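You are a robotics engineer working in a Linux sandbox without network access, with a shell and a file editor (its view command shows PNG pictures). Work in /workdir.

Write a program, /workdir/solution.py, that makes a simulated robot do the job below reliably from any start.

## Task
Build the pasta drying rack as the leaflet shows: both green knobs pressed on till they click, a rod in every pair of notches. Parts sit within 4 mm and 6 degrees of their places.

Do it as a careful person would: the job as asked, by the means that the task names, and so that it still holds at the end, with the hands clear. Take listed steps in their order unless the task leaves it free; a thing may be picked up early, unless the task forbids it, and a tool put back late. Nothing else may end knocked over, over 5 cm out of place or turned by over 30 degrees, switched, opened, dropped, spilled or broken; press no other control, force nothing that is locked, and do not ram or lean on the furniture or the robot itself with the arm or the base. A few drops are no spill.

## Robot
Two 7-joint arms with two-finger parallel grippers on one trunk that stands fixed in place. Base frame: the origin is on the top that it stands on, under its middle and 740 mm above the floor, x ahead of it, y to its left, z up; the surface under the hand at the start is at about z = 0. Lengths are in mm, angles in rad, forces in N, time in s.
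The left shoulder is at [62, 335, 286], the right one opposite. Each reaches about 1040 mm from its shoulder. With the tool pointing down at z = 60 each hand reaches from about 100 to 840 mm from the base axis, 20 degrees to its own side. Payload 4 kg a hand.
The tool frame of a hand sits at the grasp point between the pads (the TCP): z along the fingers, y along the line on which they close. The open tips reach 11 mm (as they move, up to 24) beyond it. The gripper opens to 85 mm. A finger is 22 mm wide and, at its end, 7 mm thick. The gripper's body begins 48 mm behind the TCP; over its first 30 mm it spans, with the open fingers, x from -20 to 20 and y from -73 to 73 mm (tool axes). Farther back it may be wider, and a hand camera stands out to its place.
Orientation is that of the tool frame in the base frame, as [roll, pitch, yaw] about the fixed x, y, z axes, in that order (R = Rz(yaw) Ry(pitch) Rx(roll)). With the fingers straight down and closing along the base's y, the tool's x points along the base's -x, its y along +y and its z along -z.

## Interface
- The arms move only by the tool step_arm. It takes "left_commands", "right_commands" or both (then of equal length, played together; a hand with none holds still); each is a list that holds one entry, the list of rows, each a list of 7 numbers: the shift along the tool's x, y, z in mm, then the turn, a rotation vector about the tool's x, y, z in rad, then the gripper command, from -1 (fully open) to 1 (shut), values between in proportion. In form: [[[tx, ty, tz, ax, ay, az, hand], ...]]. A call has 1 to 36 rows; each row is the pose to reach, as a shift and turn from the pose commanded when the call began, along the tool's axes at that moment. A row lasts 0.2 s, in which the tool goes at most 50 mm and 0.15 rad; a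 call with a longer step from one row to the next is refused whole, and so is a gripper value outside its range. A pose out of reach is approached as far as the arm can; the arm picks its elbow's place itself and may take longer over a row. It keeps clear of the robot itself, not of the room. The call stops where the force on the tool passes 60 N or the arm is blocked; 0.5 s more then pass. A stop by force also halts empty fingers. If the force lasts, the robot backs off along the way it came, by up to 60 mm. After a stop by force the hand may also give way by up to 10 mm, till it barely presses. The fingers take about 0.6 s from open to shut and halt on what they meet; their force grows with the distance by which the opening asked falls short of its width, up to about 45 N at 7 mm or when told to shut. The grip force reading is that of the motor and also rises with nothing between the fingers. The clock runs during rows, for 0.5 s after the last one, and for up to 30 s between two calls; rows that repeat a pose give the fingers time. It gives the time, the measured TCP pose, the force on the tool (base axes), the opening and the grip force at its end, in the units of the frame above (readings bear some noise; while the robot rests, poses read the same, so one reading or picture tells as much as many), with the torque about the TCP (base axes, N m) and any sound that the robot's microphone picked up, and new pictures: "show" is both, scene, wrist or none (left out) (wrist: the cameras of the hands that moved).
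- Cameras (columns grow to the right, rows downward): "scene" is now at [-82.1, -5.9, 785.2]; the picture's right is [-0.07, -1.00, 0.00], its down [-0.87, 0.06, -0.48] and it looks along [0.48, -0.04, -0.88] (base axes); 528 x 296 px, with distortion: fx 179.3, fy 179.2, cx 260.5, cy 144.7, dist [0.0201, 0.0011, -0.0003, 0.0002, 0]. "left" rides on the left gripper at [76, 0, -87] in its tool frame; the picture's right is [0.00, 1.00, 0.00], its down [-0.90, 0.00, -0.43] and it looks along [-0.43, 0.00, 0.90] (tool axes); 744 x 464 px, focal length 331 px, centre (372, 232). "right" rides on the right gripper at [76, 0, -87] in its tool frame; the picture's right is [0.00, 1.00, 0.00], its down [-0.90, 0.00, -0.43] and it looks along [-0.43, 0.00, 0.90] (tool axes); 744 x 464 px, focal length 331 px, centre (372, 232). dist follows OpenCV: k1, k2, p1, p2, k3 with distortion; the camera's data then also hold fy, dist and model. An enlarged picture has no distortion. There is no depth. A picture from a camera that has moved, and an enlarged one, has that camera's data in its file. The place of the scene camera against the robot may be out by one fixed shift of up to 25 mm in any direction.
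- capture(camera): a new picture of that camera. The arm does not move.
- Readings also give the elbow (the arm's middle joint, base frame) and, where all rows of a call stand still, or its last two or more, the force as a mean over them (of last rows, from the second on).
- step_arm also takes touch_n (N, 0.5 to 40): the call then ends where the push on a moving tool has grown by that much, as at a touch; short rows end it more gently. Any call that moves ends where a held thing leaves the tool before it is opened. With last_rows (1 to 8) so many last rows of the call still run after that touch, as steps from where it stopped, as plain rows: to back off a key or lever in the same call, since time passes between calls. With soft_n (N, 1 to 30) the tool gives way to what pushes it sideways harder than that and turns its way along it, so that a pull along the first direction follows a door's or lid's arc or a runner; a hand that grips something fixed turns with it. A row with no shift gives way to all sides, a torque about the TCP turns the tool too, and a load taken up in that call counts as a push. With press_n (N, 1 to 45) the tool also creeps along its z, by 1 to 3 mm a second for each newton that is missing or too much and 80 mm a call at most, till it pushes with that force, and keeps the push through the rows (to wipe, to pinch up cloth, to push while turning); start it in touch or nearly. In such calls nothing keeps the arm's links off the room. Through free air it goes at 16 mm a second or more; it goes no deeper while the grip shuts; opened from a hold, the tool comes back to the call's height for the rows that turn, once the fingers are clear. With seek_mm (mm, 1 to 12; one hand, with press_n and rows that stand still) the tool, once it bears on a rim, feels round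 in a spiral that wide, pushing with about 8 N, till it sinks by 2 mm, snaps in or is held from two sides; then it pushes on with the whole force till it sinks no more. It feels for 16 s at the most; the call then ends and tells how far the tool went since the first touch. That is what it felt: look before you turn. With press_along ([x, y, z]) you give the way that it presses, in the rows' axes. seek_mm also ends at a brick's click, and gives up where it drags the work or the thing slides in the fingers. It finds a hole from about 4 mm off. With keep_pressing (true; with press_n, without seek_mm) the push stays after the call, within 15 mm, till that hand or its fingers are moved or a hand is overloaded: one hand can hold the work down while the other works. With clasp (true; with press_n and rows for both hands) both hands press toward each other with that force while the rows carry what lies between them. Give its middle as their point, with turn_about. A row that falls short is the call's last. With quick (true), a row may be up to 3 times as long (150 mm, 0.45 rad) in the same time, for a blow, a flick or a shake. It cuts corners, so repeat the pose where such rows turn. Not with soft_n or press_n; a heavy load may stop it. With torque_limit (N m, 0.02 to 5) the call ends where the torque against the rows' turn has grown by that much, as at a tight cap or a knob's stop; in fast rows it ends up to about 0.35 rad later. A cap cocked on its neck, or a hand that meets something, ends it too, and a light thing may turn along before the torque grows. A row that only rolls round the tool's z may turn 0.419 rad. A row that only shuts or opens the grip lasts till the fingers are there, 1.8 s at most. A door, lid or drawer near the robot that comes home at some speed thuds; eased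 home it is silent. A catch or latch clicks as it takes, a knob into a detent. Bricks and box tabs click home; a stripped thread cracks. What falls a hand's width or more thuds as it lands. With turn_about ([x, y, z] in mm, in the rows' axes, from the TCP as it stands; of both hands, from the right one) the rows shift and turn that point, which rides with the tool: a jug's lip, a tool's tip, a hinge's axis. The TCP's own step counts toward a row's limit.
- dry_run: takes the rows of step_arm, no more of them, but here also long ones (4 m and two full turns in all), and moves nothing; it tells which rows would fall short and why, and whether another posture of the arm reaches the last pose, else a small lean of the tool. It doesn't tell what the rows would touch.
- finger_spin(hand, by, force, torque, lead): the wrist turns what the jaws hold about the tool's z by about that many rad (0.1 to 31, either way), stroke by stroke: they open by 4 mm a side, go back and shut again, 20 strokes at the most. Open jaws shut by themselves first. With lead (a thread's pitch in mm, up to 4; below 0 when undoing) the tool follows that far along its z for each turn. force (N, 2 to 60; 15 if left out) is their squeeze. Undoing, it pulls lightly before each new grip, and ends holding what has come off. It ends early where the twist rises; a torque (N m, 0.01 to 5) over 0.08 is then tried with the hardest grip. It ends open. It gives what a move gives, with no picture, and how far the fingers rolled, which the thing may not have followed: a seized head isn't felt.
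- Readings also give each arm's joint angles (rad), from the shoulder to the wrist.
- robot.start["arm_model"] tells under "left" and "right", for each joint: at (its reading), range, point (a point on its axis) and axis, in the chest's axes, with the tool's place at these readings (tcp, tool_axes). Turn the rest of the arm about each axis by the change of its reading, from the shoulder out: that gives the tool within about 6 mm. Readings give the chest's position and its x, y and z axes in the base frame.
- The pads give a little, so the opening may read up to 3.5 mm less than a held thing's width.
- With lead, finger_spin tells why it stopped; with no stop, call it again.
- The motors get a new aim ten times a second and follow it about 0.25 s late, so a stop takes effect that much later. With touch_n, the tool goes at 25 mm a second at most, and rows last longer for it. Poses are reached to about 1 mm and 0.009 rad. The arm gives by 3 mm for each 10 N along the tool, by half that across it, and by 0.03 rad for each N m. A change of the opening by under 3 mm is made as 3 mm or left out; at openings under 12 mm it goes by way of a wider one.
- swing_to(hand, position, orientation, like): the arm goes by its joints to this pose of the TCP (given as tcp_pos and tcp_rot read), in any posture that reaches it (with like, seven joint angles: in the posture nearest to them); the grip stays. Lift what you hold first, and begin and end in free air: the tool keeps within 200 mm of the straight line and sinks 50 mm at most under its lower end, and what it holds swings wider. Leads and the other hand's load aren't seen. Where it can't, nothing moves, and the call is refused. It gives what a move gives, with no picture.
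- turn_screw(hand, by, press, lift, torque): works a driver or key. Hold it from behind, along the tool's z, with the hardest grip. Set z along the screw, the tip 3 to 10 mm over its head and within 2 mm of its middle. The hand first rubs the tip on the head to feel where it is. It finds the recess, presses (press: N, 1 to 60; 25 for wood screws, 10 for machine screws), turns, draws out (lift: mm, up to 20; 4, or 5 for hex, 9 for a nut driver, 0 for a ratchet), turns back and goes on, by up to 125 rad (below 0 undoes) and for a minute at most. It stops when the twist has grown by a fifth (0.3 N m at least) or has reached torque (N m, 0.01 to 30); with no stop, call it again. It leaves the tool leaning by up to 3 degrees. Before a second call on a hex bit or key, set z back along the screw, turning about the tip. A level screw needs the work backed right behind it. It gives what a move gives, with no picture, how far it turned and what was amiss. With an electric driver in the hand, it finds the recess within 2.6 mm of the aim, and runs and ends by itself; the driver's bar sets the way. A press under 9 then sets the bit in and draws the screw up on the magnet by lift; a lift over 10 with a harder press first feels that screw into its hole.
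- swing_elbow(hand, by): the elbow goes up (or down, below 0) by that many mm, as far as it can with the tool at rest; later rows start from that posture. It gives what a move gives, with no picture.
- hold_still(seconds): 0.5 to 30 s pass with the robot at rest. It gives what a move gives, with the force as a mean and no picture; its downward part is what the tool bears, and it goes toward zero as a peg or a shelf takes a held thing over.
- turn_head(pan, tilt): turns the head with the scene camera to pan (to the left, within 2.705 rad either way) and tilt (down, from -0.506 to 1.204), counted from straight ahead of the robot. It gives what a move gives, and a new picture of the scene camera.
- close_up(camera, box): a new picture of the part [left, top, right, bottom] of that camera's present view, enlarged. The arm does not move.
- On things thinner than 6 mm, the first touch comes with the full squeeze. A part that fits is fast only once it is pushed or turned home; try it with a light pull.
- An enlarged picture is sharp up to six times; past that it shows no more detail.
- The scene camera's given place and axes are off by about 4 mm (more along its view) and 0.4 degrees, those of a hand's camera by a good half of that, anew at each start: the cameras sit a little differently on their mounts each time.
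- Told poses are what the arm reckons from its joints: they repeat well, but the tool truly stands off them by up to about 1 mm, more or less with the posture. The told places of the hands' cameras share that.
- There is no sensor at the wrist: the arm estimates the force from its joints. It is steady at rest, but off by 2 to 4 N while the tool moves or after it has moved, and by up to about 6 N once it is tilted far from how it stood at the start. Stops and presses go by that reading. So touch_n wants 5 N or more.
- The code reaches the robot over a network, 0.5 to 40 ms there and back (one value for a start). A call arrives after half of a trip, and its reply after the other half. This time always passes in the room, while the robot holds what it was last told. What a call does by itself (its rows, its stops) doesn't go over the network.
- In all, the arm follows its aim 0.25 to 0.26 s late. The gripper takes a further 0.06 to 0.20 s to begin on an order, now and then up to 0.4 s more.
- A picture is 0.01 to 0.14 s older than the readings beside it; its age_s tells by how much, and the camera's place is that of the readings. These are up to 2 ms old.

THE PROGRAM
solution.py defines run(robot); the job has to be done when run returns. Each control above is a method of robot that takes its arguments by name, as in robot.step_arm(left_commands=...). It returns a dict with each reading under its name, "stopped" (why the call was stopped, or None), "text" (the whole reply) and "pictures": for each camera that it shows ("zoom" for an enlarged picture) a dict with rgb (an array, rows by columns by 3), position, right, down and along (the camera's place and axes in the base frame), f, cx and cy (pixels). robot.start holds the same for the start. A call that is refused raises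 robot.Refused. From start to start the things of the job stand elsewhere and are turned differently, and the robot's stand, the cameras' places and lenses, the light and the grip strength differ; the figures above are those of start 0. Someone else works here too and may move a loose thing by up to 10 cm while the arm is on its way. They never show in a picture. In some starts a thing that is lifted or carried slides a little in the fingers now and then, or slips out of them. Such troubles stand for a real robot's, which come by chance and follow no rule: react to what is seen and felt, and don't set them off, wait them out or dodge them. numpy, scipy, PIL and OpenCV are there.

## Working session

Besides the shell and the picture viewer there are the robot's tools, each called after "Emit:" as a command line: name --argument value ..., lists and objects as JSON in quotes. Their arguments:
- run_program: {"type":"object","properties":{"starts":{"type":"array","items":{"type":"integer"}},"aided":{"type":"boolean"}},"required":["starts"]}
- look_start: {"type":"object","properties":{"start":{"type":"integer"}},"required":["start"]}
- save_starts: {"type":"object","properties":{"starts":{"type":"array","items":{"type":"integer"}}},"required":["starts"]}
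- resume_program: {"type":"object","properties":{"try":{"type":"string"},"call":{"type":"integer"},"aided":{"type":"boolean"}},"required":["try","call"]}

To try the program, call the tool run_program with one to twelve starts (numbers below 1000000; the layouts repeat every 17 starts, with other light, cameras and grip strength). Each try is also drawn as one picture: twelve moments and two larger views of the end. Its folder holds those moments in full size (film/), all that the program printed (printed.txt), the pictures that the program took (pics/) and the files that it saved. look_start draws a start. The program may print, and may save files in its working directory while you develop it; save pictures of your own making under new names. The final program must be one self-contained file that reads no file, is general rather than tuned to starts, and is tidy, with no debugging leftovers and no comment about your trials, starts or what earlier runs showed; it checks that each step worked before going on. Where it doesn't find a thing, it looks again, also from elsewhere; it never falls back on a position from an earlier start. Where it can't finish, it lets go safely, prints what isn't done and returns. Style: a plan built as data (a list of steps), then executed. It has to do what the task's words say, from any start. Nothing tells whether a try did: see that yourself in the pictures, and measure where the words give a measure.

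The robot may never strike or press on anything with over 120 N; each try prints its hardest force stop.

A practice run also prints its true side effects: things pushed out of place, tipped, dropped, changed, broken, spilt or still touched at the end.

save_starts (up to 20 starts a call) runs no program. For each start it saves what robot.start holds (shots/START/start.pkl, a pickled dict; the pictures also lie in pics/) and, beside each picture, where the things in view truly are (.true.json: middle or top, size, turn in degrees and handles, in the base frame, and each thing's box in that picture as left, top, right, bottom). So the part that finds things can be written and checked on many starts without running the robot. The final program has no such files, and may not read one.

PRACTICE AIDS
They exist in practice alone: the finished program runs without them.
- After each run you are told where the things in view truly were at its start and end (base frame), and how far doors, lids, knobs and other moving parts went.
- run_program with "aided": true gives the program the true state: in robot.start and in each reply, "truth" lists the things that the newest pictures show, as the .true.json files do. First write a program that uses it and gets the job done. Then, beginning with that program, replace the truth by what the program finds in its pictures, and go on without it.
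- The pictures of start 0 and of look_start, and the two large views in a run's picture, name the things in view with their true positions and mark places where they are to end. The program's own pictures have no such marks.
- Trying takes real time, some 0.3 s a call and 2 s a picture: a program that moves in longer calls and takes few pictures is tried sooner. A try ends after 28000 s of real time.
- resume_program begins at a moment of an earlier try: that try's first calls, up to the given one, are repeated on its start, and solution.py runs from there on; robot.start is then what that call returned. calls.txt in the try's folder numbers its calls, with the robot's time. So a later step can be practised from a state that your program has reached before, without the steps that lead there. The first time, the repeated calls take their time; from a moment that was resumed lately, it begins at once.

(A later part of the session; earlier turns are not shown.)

Emit:
run_program --starts '[67,68,69,70,71,72,73,74,75,76,77,78]'

```text
start 67: the program ran to its end; ended at 752 s after 572 calls; force stops 0; side effects: none; picture: runs/023_start67/film.png
truly, at the start (base frame, mm): marble rack base middle [294.0, 246.0, 26.0], turned -175.0 degrees; rack post middle [446.0, 601.0, 133.0], turned -85.0 degrees; notched arm middle [194.0, 503.0, 21.0], turned 36.0 degrees; rack post middle [453.0, 526.0, 133.0], turned -85.0 degrees; notched arm middle [301.0, 492.0, 21.0], turned 5.0 degrees; tie bar middle [358.0, 497.0, 14.0], turned -85.0 degrees; drying rod middle [195.0, -48.0, 26.0], turned 180.0 degrees; drying rod middle [235.0, -48.0, 26.0], turned 180.0 degrees; drying rod middle [275.0, -48.0, 26.0], turned 180.0 degrees; drying rod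 middle [315.0, -49.0, 26.0], turned 180.0 degrees; drying rod middle [355.0, -49.0, 26.0], turned 180.0 degrees; drying rod middle [395.0, -49.0, 26.0], turned 180.0 degrees; green knob middle [473.0, 301.0, 13.0], turned 125.0 degrees; green knob middle [419.0, 367.0, 21.0], turned 97.0 degrees; rod board middle [319.0, -49.0, 13.0], turned -90.0 degrees; post board middle [351.0, 496.0, 13.0], turned -85.0 degrees
truly, at the end (base frame, mm): marble rack base middle [294.0, 246.0, 26.0], turned -175.0 degrees; rack post middle [399.0, 254.0, 147.0], turned -175.0 degrees; notched arm middle [399.0, 254.0, 235.0], turned 5.0 degrees; rack post middle [189.0, 237.0, 147.0], turned -85.0 degrees; notched arm middle [189.0, 237.0, 235.0], turned 5.0 degrees; tie bar middle [294.0, 245.0, 254.0], turned 5.0 degrees; drying rod middle [287.0, 321.0, 244.0], turned -85.0 degrees; drying rod middle [301.0, 170.0, 244.0], turned 95.0 degrees; drying rod middle [291.0, 285.0, 244.0], turned 95.0 degrees; drying rod middle [303.0, 136.0, 244.0], turned -85.0 degrees; drying rod middle [286.0, 355.0, 244.0], turned -85.0 degrees; drying rod middle [298.0, 206.0, 244.0], turned -85.0 degrees; green knob middle [189.0, 237.0, 274.0], turned -93.0 degrees; green knob middle [399.0, 254.0, 274.0], turned 74.0 degrees
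The rack is built.

start 68: the program ran to its end; ended at 867 s after 642 calls; force stops 0; side effects: none; picture: runs/023_start68/film.png
truly, at the start (base frame, mm): marble rack base middle [307.0, -72.0, 26.0], turned -85.0 degrees; rack post middle [436.0, 384.0, 133.0], turned -85.0 degrees; notched arm middle [204.0, 275.0, 21.0], turned -154.0 degrees; rack post middle [443.0, 310.0, 133.0], turned -85.0 degrees; notched arm middle [290.0, 276.0, 21.0], turned 5.0 degrees; tie bar middle [347.0, 281.0, 14.0], turned -85.0 degrees; drying rod middle [235.0, -394.0, 26.0], turned 180.0 degrees; drying rod middle [275.0, -394.0, 26.0], turned 180.0 degrees; drying rod middle [315.0, -394.0, 26.0], turned 180.0 degrees; drying rod middle [355.0, -394.0, 26.0], turned 180.0 degrees; drying rod middle [395.0, -394.0, 26.0], turned 180.0 degrees; drying rod middle [435.0, -394.0, 26.0], turned 180.0 degrees; green knob middle [467.0, 38.0, 13.0], turned 34.0 degrees; green knob middle [498.0, 186.0, 21.0], turned 74.0 degrees; rod board middle [359.0, -394.0, 13.0], turned -90.0 degrees; fresh pasta sheet middle [605.0, -440.0, 28.0], its own corners [[539.0, -344.0, 26.0], [540.0, -535.0, 27.0], [669.0, -531.0, 27.0], [669.0, -347.0, 27.0]], 100% lying open
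truly, at the end (base frame, mm): marble rack base middle [307.0, -72.0, 26.0], turned -85.0 degrees; rack post middle [297.0, 33.0, 147.0], turned -175.0 degrees; notched arm middle [315.0, -176.0, 235.0], turned 95.0 degrees; rack post middle [315.0, -176.0, 147.0], turned -175.0 degrees; notched arm middle [298.0, 33.0, 235.0], turned -85.0 degrees; tie bar middle [307.0, -72.0, 254.0], turned -85.0 degrees; drying rod middle [197.0, -80.0, 244.0], turned -175.0 degrees; drying rod middle [416.0, -61.0, 244.0], turned 5.0 degrees; drying rod middle [232.0, -76.0, 244.0], turned 5.0 degrees; drying rod middle [381.0, -65.0, 244.0], turned -175.0 degrees; drying rod middle [346.0, -67.0, 244.0], turned -175.0 degrees; drying rod middle [266.0, -74.0, 244.0], turned -175.0 degrees; green knob middle [297.0, 33.0, 274.0], turned -23.0 degrees; green knob middle [315.0, -176.0, 274.0], turned 81.0 degrees
Setback: the knob wasn't caught.
The rack is built.

start 69: the program ran to its end; ended at 776 s after 559 calls; force stops 0; side effects: none; picture: runs/023_start69/film.png
truly, at the start (base frame, mm): marble rack base middle [345.0, -185.0, 26.0], turned -141.0 degrees; rack post middle [467.0, 224.0, 133.0], turned -89.0 degrees; notched arm middle [248.0, 127.0, 21.0], turned 1.0 degrees; rack post middle [468.0, 149.0, 133.0], turned -89.0 degrees; notched arm middle [313.0, 128.0, 21.0], turned 1.0 degrees; tie bar middle [370.0, 129.0, 14.0], turned -89.0 degrees; drying rod middle [183.0, -491.0, 26.0], turned 163.0 degrees; drying rod middle [221.0, -503.0, 26.0], turned 163.0 degrees; drying rod middle [259.0, -515.0, 26.0], turned 163.0 degrees; drying rod middle [298.0, -526.0, 26.0], turned 163.0 degrees; drying rod middle [336.0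, -538.0, 26.0], turned 163.0 degrees; drying rod middle [374.0, -550.0, 26.0], turned 163.0 degrees; green knob middle [122.0, 36.0, 13.0], turned 58.0 degrees; green knob middle [410.0, 13.0, 21.0], turned 5.0 degrees; rod board middle [301.0, -528.0, 13.0], turned -107.0 degrees; drying rack leaflet middle [630.0, -180.0, 133.0], turned -90.0 degrees
truly, at the end (base frame, mm): marble rack base middle [345.0, -185.0, 26.0], turned -141.0 degrees; rack post middle [427.0, -118.0, 147.0], turned -141.0 degrees; notched arm middle [427.0, -118.0, 235.0], turned 40.0 degrees; rack post middle [264.0, -251.0, 147.0], turned -141.0 degrees; notched arm middle [264.0, -251.0, 235.0], turned 39.0 degrees; tie bar middle [345.0, -184.0, 254.0], turned 39.0 degrees; drying rod middle [276.0, -100.0, 244.0], turned 129.0 degrees; drying rod middle [416.0, -270.0, 244.0], turned 129.0 degrees; drying rod middle [298.0, -127.0, 244.0], turned -51.0 degrees; drying rod middle [394.0, -242.0, 244.0], turned -51.0 degrees; drying rod middle [321.0, -153.0, 244.0], turned -51.0 degrees; drying rod middle [371.0, -216.0, 244.0], turned -51.0 degrees; green knob middle [264.0, -251.0, 274.0], turned 36.0 degrees; green knob middle [427.0, -118.0, 274.0], turned -37.0 degrees
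The rack is built.

start 70: the program ran to its end; ended at 789 s after 570 calls; force stops 0; side effects: none; picture: runs/023_start70/film.png
truly, at the start (base frame, mm): marble rack base middle [323.0, 21.0, 26.0], turned -83.0 degrees; rack post middle [448.0, 432.0, 133.0], turned -90.0 degrees; notched arm middle [228.0, 338.0, 21.0], turned 0.0 degrees; rack post middle [448.0, 357.0, 133.0], turned -90.0 degrees; notched arm middle [293.0, 338.0, 21.0], turned 0.0 degrees; tie bar middle [389.0, 374.0, 14.0], turned -98.0 degrees; drying rod middle [169.0, -297.0, 26.0], turned 175.0 degrees; drying rod middle [208.0, -301.0, 26.0], turned 175.0 degrees; drying rod middle [248.0, -305.0, 26.0], turned 175.0 degrees; drying rod middle [288.0, -308.0, 26.0], turned 175.0 degrees; drying rod middle [328.0, -312.0, 26.0], turned 175.0 degrees; drying rod middle [368.0, -315.0, 26.0], turned 175.0 degrees; green knob middle [442.0, -86.0, 13.0], turned -157.0 degrees; green knob middle [489.0, 284.0, 21.0], turned 164.0 degrees; drying rack leaflet middle [630.0, 20.0, 133.0], turned -90.0 degrees; fresh pasta sheet middle [605.0, -340.0, 28.0], its own corners [[539.0, -244.0, 26.0], [539.0, -435.0, 27.0], [669.0, -431.0, 27.0], [669.0, -247.0, 27.0]], 100% lying open
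truly, at the end (base frame, mm): marble rack base middle [323.0, 21.0, 26.0], turned -83.0 degrees; rack post middle [310.0, 125.0, 147.0], turned -173.0 degrees; notched arm middle [337.0, -83.0, 235.0], turned -83.0 degrees; rack post middle [336.0, -83.0, 147.0], turned -173.0 degrees; notched arm middle [310.0, 125.0, 235.0], turned -83.0 degrees; tie bar middle [323.0, 21.0, 254.0], turned -83.0 degrees; drying rod middle [215.0, 8.0, 244.0], turned -173.0 degrees; drying rod middle [432.0, 35.0, 244.0], turned -173.0 degrees; drying rod middle [249.0, 12.0, 244.0], turned 7.0 degrees; drying rod middle [398.0, 30.0, 244.0], turned -173.0 degrees; drying rod middle [284.0, 17.0, 244.0], turned 7.0 degrees; drying rod middle [363.0, 26.0, 244.0], turned -173.0 degrees; green knob middle [310.0, 125.0, 274.0], turned -129.0 degrees; green knob middle [336.0, -83.0, 274.0], turned 88.0 degrees
The rack is built.

start 71: the program ran to its end; ended at 766 s after 561 calls; force stops 0; side effects: none; picture: runs/023_start71/film.png
truly, at the start (base frame, mm): marble rack base middle [347.0, 41.0, 26.0], turned -158.0 degrees; rack post middle [465.0, 486.0, 133.0], turned -90.0 degrees; notched arm middle [204.0, 473.0, 20.0], turned -30.0 degrees; rack post middle [465.0, 411.0, 133.0], turned -90.0 degrees; notched arm middle [310.0, 392.0, 21.0], turned 0.0 degrees; tie bar middle [367.0, 391.0, 14.0], turned -90.0 degrees; drying rod middle [182.0, -306.0, 26.0], turned -165.0 degrees; drying rod middle [220.0, -295.0, 26.0], turned -165.0 degrees; drying rod middle [259.0, -285.0, 26.0], turned -165.0 degrees; drying rod middle [298.0, -275.0, 26.0], turned -165.0 degrees; drying rod middle [336.0, -265.0, 26.0], turned -165.0 degrees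; drying rod middle [375.0, -255.0, 26.0], turned -165.0 degrees; green knob middle [330.0, 214.0, 13.0], turned 172.0 degrees; green knob middle [257.0, 211.0, 13.0], turned 85.0 degrees; drying rack leaflet middle [630.0, 70.0, 133.0], turned -90.0 degrees; fresh pasta sheet middle [605.0, -290.0, 28.0], its own corners [[539.0, -194.0, 26.0], [539.0, -385.0, 27.0], [669.0, -381.0, 27.0], [669.0, -197.0, 27.0]], 100% lying open
truly, at the end (base frame, mm): marble rack base middle [347.0, 41.0, 26.0], turned -158.0 degrees; rack post middle [444.0, 80.0, 147.0], turned -158.0 degrees; notched arm middle [444.0, 80.0, 235.0], turned 22.0 degrees; rack post middle [250.0, 0.0, 147.0], turned -158.0 degrees; notched arm middle [250.0, 0.0, 235.0], turned 22.0 degrees; tie bar middle [347.0, 40.0, 254.0], turned -158.0 degrees; drying rod middle [304.0, 142.0, 244.0], turned -68.0 degrees; drying rod middle [318.0, 109.0, 244.0], turned 112.0 degrees; drying rod middle [388.0, -62.0, 244.0], turned -68.0 degrees; drying rod middle [376.0, -30.0, 244.0], turned 112.0 degrees; drying rod middle [332.0, 77.0, 244.0], turned -68.0 degrees; drying rod middle [363.0, 3.0, 244.0], turned -68.0 degrees; green knob middle [444.0, 80.0, 274.0], turned 80.0 degrees; green knob middle [250.0, 0.0, 274.0], turned -6.0 degrees
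The rack is built.

start 72: the program ran to its end; ended at 929 s after 656 calls; force stops 0; side effects: none; picture: runs/023_start72/film.png
truly, at the start (base frame, mm): marble rack base middle [345.0, -35.0, 26.0], turned -101.0 degrees; rack post middle [465.0, 369.0, 133.0], turned -94.0 degrees; notched arm middle [199.0, 294.0, 20.0], turned 149.0 degrees; rack post middle [460.0, 294.0, 133.0], turned -94.0 degrees; notched arm middle [304.0, 284.0, 21.0], turned -4.0 degrees; tie bar middle [380.0, 326.0, 14.0], turned 77.0 degrees; drying rod middle [195.0, -342.0, 26.0], turned 167.0 degrees; drying rod middle [234.0, -351.0, 26.0], turned 167.0 degrees; drying rod middle [273.0, -361.0, 26.0], turned 167.0 degrees; drying rod middle [312.0, -370.0, 26.0], turned 167.0 degrees; drying rod middle [351.0, -379.0, 26.0], turned 167.0 degrees; drying rod middle [390.0, -388.0, 26.0], turned 167.0 degrees; green knob middle [384.0, 152.0, 21.0], turned 63.0 degrees; green knob middle [485.0, -141.0, 13.0], turned 0.0 degrees; drying rack leaflet middle [626.0, -25.0, 133.0], turned -90.0 degrees; rod board middle [316.0, -371.0, 13.0], turned -103.0 degrees
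truly, at the end (base frame, mm): marble rack base middle [345.0, -35.0, 26.0], turned -101.0 degrees; rack post middle [364.0, 68.0, 147.0], turned -101.0 degrees; notched arm middle [364.0, 69.0, 235.0], turned -101.0 degrees; rack post middle [326.0, -138.0, 147.0], turned -101.0 degrees; notched arm middle [326.0, -138.0, 235.0], turned -101.0 degrees; tie bar middle [345.0, -35.0, 254.0], turned 79.0 degrees; drying rod middle [306.0, -27.0, 244.0], turned 169.0 degrees; drying rod middle [272.0, -20.0, 244.0], turned 169.0 degrees; drying rod middle [453.0, -54.0, 244.0], turned -11.0 degrees; drying rod middle [237.0, -14.0, 244.0], turned 170.0 degrees; drying rod middle [418.0, -49.0, 244.0], turned -11.0 degrees; drying rod middle [384.0, -41.0, 244.0], turned 170.0 degrees; green knob middle [326.0, -138.0, 274.0], turned 34.0 degrees; green knob middle [364.0, 68.0, 274.0], turned -24.0 degrees
The rack is built.

start 73: the program ran to its end; ended at 928 s after 648 calls; force stops 0; side effects: none; picture: runs/023_start73/film.png
truly, at the start (base frame, mm): marble rack base middle [313.0, 39.0, 26.0], turned -146.0 degrees; rack post middle [463.0, 423.0, 133.0], turned -92.0 degrees; notched arm middle [240.0, 333.0, 21.0], turned -2.0 degrees; rack post middle [461.0, 348.0, 133.0], turned -92.0 degrees; notched arm middle [305.0, 332.0, 21.0], turned -2.0 degrees; tie bar middle [400.0, 348.0, 14.0], turned 98.0 degrees; drying rod middle [184.0, -343.0, 26.0], turned -163.0 degrees; drying rod middle [223.0, -331.0, 26.0], turned -163.0 degrees; drying rod middle [261.0, -319.0, 26.0], turned -163.0 degrees; drying rod middle [299.0, -308.0, 26.0], turned -163.0 degrees; drying rod middle [337.0, -296.0, 26.0], turned -163.0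 degrees; drying rod middle [376.0, -284.0, 26.0], turned -163.0 degrees; green knob middle [485.0, 223.0, 21.0], turned 39.0 degrees; green knob middle [492.0, 114.0, 13.0], turned 168.0 degrees; rod board middle [303.0, -306.0, 13.0], turned -73.0 degrees; post board middle [355.0, 330.0, 13.0], turned -92.0 degrees
truly, at the end (base frame, mm): marble rack base middle [313.0, 39.0, 26.0], turned -146.0 degrees; rack post middle [401.0, 97.0, 147.0], turned -146.0 degrees; notched arm middle [226.0, -20.0, 235.0], turned 34.0 degrees; rack post middle [226.0, -19.0, 147.0], turned -146.0 degrees; notched arm middle [400.0, 97.0, 235.0], turned 34.0 degrees; tie bar middle [314.0, 38.0, 254.0], turned 34.0 degrees; drying rod middle [251.0, 130.0, 244.0], turned -56.0 degrees; drying rod middle [375.0, -52.0, 244.0], turned 124.0 degrees; drying rod middle [272.0, 101.0, 244.0], turned 124.0 degrees; drying rod middle [291.0, 72.0, 244.0], turned 124.0 degrees; drying rod middle [355.0, -23.0, 244.0], turned -56.0 degrees; drying rod middle [335.0, 5.0, 244.0], turned 124.0 degrees; green knob middle [226.0, -19.0, 274.0], turned -10.0 degrees; green knob middle [401.0, 97.0, 274.0], turned 156.0 degrees
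Setback: a move fell short.
The rack is built.

start 74: the program ran to its end; ended at 930 s after 643 calls; force stops 0; side effects: none; picture: runs/023_start74/film.png
truly, at the start (base frame, mm): marble rack base middle [326.0, 45.0, 26.0], turned 171.0 degrees; rack post middle [466.0, 445.0, 133.0], turned -88.0 degrees; notched arm middle [249.0, 343.0, 21.0], turned 2.0 degrees; rack post middle [468.0, 370.0, 133.0], turned -88.0 degrees; notched arm middle [314.0, 345.0, 21.0], turned 2.0 degrees; tie bar middle [371.0, 347.0, 14.0], turned -88.0 degrees; drying rod middle [210.0, -283.0, 26.0], turned 172.0 degrees; drying rod middle [250.0, -289.0, 26.0], turned 172.0 degrees; drying rod middle [289.0, -294.0, 26.0], turned 172.0 degrees; drying rod middle [329.0, -300.0, 26.0], turned 172.0 degrees; drying rod middle [369.0, -305.0, 26.0], turned 172.0 degrees; drying rod middle [408.0, -311.0, 26.0], turned 172.0 degrees; green knob middle [56.0, 87.0, 13.0], turned -38.0 degrees; green knob middle [409.0, 487.0, 21.0], turned 111.0 degrees; drying rack leaflet middle [630.0, 20.0, 133.0], turned -90.0 degrees; post board middle [364.0, 347.0, 13.0], turned -88.0 degrees
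truly, at the end (base frame, mm): marble rack base middle [326.0, 45.0, 26.0], turned 171.0 degrees; rack post middle [223.0, 62.0, 147.0], turned 171.0 degrees; notched arm middle [430.0, 29.0, 235.0], turned -6.0 degrees; rack post middle [430.0, 29.0, 147.0], turned -99.0 degrees; notched arm middle [222.0, 62.0, 235.0], turned -8.0 degrees; tie bar middle [326.0, 45.0, 254.0], turned 171.0 degrees; drying rod middle [313.0, -64.0, 244.0], turned -99.0 degrees; drying rod middle [340.0, 154.0, 244.0], turned 81.0 degrees; drying rod middle [319.0, -30.0, 244.0], turned -99.0 degrees; drying rod middle [336.0, 119.0, 244.0], turned 81.0 degrees; drying rod middle [322.0, 5.0, 244.0], turned -99.0 degrees; drying rod middle [331.0, 85.0, 244.0], turned -99.0 degrees; green knob middle [222.0, 62.0, 274.0], turned -62.0 degrees; green knob middle [431.0, 29.0, 274.0], turned -28.0 degrees
Setback: the part has slipped out.
The rack is built.

start 75: the program ran to its end; ended at 924 s after 669 calls; force stops 0; side effects: none; picture: runs/023_start75/film.png
truly, at the start (base frame, mm): marble rack base middle [306.0, 28.0, 26.0], turned 178.0 degrees; rack post middle [425.0, 441.0, 133.0], turned -88.0 degrees; notched arm middle [208.0, 340.0, 21.0], turned 2.0 degrees; rack post middle [428.0, 366.0, 133.0], turned -88.0 degrees; notched arm middle [310.0, 377.0, 21.0], turned 1.0 degrees; tie bar middle [367.0, 339.0, 14.0], turned 95.0 degrees; drying rod middle [197.0, -292.0, 26.0], turned 161.0 degrees; drying rod middle [235.0, -305.0, 26.0], turned 161.0 degrees; drying rod middle [272.0, -318.0, 26.0], turned 161.0 degrees; drying rod middle [310.0, -331.0, 26.0], turned 161.0 degrees; drying rod middle [348.0, -344.0, 26.0],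 turned 161.0 degrees; drying rod middle [386.0, -357.0, 26.0], turned 161.0 degrees; green knob middle [425.0, 156.0, 13.0], turned 136.0 degrees; green knob middle [525.0, 294.0, 13.0], turned 41.0 degrees; drying rack leaflet middle [630.0, 20.0, 133.0], turned -90.0 degrees; rod board middle [314.0, -333.0, 13.0], turned -109.0 degrees
truly, at the end (base frame, mm): marble rack base middle [306.0, 28.0, 26.0], turned 178.0 degrees; rack post middle [201.0, 31.0, 147.0], turned 178.0 degrees; notched arm middle [411.0, 25.0, 235.0], turned -2.0 degrees; rack post middle [411.0, 25.0, 147.0], turned -92.0 degrees; notched arm middle [201.0, 31.0, 235.0], turned -2.0 degrees; tie bar middle [305.0, 28.0, 254.0], turned -2.0 degrees; drying rod middle [303.0, -47.0, 244.0], turned -92.0 degrees; drying rod middle [309.0, 138.0, 244.0], turned 88.0 degrees; drying rod middle [302.0, -82.0, 244.0], turned 88.0 degrees; drying rod middle [307.0, 68.0, 244.0], turned 88.0 degrees; drying rod middle [308.0, 103.0, 244.0], turned -92.0 degrees; drying rod middle [305.0, -12.0, 244.0], turned -92.0 degrees; green knob middle [201.0, 31.0, 274.0], turned 43.0 degrees; green knob middle [411.0, 25.0, 274.0], turned 115.0 degrees
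Setback: the arm wasn't caught.
The rack is built.

start 76: the program ran to its end; ended at 927 s after 650 calls; force stops 0; side effects: none; picture: runs/023_start76/film.png
truly, at the start (base frame, mm): marble rack base middle [351.0, -9.0, 26.0], turned 12.0 degrees; rack post middle [444.0, 459.0, 133.0], turned -85.0 degrees; notched arm middle [405.0, 483.0, 21.0], turned 0.0 degrees; rack post middle [450.0, 384.0, 133.0], turned -85.0 degrees; notched arm middle [297.0, 352.0, 21.0], turned 5.0 degrees; tie bar middle [354.0, 357.0, 14.0], turned -85.0 degrees; drying rod middle [180.0, -286.0, 26.0], turned -176.0 degrees; drying rod middle [219.0, -283.0, 26.0], turned -176.0 degrees; drying rod middle [259.0, -280.0, 26.0], turned -176.0 degrees; drying rod middle [299.0, -278.0, 26.0], turned -176.0 degrees; drying rod middle [339.0, -275.0, 26.0], turned -176.0 degrees; drying rod middle [379.0, -272.0, 26.0], turned -176.0 degrees; green knob middle [297.0, 141.0, 13.0], turned 90.0 degrees; green knob middle [349.0, 149.0, 13.0], turned 68.0 degrees; drying rack leaflet middle [630.0, 20.0, 133.0], turned -90.0 degrees; post board middle [347.0, 356.0, 13.0], turned -85.0 degrees
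truly, at the end (base frame, mm): marble rack base middle [351.0, -9.0, 26.0], turned 12.0 degrees; rack post middle [454.0, 13.0, 147.0], turned -78.0 degrees; notched arm middle [454.0, 13.0, 235.0], turned 14.0 degrees; rack post middle [248.0, -30.0, 147.0], turned -168.0 degrees; notched arm middle [248.0, -30.0, 235.0], turned 12.0 degrees; tie bar middle [351.0, -9.0, 254.0], turned -168.0 degrees; drying rod middle [326.0, 98.0, 244.0], turned -78.0 degrees; drying rod middle [377.0, -116.0, 244.0], turned 102.0 degrees; drying rod middle [342.0, 30.0, 244.0], turned -78.0 degrees; drying rod middle [334.0, 65.0, 244.0], turned 102.0 degrees; drying rod middle [368.0, -82.0, 244.0], turned 102.0 degrees; drying rod middle [359.0, -48.0, 244.0], turned 102.0 degrees; green knob middle [454.0, 13.0, 274.0], turned -47.0 degrees; green knob middle [248.0, -30.0, 274.0], turned 47.0 degrees
Setback: a move fell short.
The rack is built.

start 77: the program ran to its end; ended at 793 s after 570 calls; force stops 0; side effects: none; picture: runs/023_start77/film.png
truly, at the start (base frame, mm): marble rack base middle [290.0, 1.0, 26.0], turned -175.0 degrees; rack post middle [455.0, 425.0, 133.0], turned -90.0 degrees; notched arm middle [193.0, 216.0, 20.0], turned 22.0 degrees; rack post middle [455.0, 350.0, 133.0], turned -90.0 degrees; notched arm middle [300.0, 330.0, 21.0], turned 0.0 degrees; tie bar middle [367.0, 371.0, 14.0], turned -98.0 degrees; drying rod middle [177.0, -266.0, 26.0], turned -176.0 degrees; drying rod middle [217.0, -263.0, 26.0], turned -176.0 degrees; drying rod middle [257.0, -260.0, 26.0], turned -176.0 degrees; drying rod middle [297.0, -257.0, 26.0], turned -176.0 degrees; drying rod middle [337.0, -254.0, 26.0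], turned -176.0 degrees; drying rod middle [377.0, -251.0, 26.0], turned -176.0 degrees; green knob middle [424.0, 232.0, 21.0], turned -174.0 degrees; green knob middle [530.0, 346.0, 13.0], turned -54.0 degrees; drying rack leaflet middle [622.0, 14.0, 133.0], turned -92.0 degrees; fresh pasta sheet middle [605.0, -340.0, 28.0], its own corners [[539.0, -244.0, 26.0], [539.0, -435.0, 27.0], [669.0, -431.0, 27.0], [669.0, -247.0, 27.0]], 100% lying open
truly, at the end (base frame, mm): marble rack base middle [290.0, 1.0, 26.0], turned -175.0 degrees; rack post middle [394.0, 10.0, 147.0], turned -84.0 degrees; notched arm middle [186.0, -9.0, 235.0], turned 5.0 degrees; rack post middle [186.0, -9.0, 147.0], turned -175.0 degrees; notched arm middle [395.0, 10.0, 235.0], turned 5.0 degrees; tie bar middle [290.0, 0.0, 254.0], turned 5.0 degrees; drying rod middle [280.0, 110.0, 244.0], turned 95.0 degrees; drying rod middle [298.0, -74.0, 244.0], turned 95.0 degrees; drying rod middle [287.0, 41.0, 244.0], turned 95.0 degrees; drying rod middle [295.0, -39.0, 244.0], turned 95.0 degrees; drying rod middle [301.0, -109.0, 244.0], turned 95.0 degrees; drying rod middle [283.0, 76.0, 244.0], turned 95.0 degrees; green knob middle [186.0, -9.0, 274.0], turned -118.0 degrees; green knob middle [394.0, 10.0, 274.0], turned -147.0 degrees
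The rack is built.

start 78: the program ran to its end; ended at 1693 s after 987 calls; force stops 0; side effects: dr right is still touched; picture: runs/023_start78/film.png
truly, at the start (base frame, mm): marble rack base middle [269.0, -74.0, 26.0], turned 179.0 degrees; rack post middle [406.0, 326.0, 133.0], turned -92.0 degrees; notched arm middle [159.0, 324.0, 21.0], turned 170.0 degrees; rack post middle [403.0, 251.0, 133.0], turned -92.0 degrees; notched arm middle [247.0, 237.0, 21.0], turned -2.0 degrees; tie bar middle [304.0, 235.0, 14.0], turned -92.0 degrees; drying rod middle [176.0, -369.0, 26.0], turned 174.0 degrees; drying rod middle [216.0, -374.0, 26.0], turned 174.0 degrees; drying rod middle [256.0, -378.0, 26.0], turned 174.0 degrees; drying rod middle [295.0, -383.0, 26.0], turned 174.0 degrees; drying rod middle [335.0, -387.0, 26.0], turned 174.0 degrees; drying rod middle [375.0, -392.0, 26.0], turned 174.0 degrees; green knob middle [455.0, 92.0, 12.0], turned -127.0 degrees; green knob middle [331.0, 35.0, 13.0], turned -92.0 degrees; drying rack leaflet middle [580.0, -80.0, 133.0], turned -90.0 degrees; rod board middle [300.0, -383.0, 13.0], turned -96.0 degrees
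truly, at the end (base frame, mm): marble rack base middle [270.0, -72.0, 26.0], turned -180.0 degrees; rack post middle [376.0, -71.0, 147.0], turned 0.0 degrees; notched arm middle [165.0, -72.0, 235.0], turned -179.0 degrees; rack post middle [165.0, -72.0, 147.0], turned -180.0 degrees; notched arm middle [376.0, -72.0, 235.0], turned 0.0 degrees; tie bar middle [270.0, -72.0, 254.0], turned -180.0 degrees; drying rod middle [175.0, -369.0, 26.0], turned 174.0 degrees; drying rod middle [571.0, 155.0, 52.0], turned 119.0 degrees; drying rod middle [274.0, 3.0, 244.0], turned -90.0 degrees; drying rod middle [254.0, -457.0, 28.0], turned -99.0 degrees; drying rod middle [271.0, -112.0, 244.0], turned 90.0 degrees; drying rod middle [268.0, -32.0, 244.0], turned 90.0 degrees; green knob middle [165.0, -72.0, 274.0], turned 143.0 degrees; green knob middle [376.0, -71.0, 274.0], turned -19.0 degrees; rod board middle [299.0, -383.0, 13.0], turned -96.0 degrees; fresh pasta sheet middle [555.0, -440.0, 28.0], its own corners [[489.0, -345.0, 26.0], [489.0, -535.0, 27.0], [619.0, -532.0, 27.0], [619.0, -348.0, 27.0]], 100% lying open
Setback: the base isn't where it was.
Setback: the part has slipped out.
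solution.py:2088: UserWarning: Gimbal lock detected. Setting third angle to zero since it is not possible to uniquely determine all angles.
  DEBUG('setdown', hand, place)
Setback: the part has slipped out.
Setback: the rod isn't seen in the fingers.
Setback: the part has slipped out.
Setback: the fingers met something.
Setback: the fingers met something.
cut off
```

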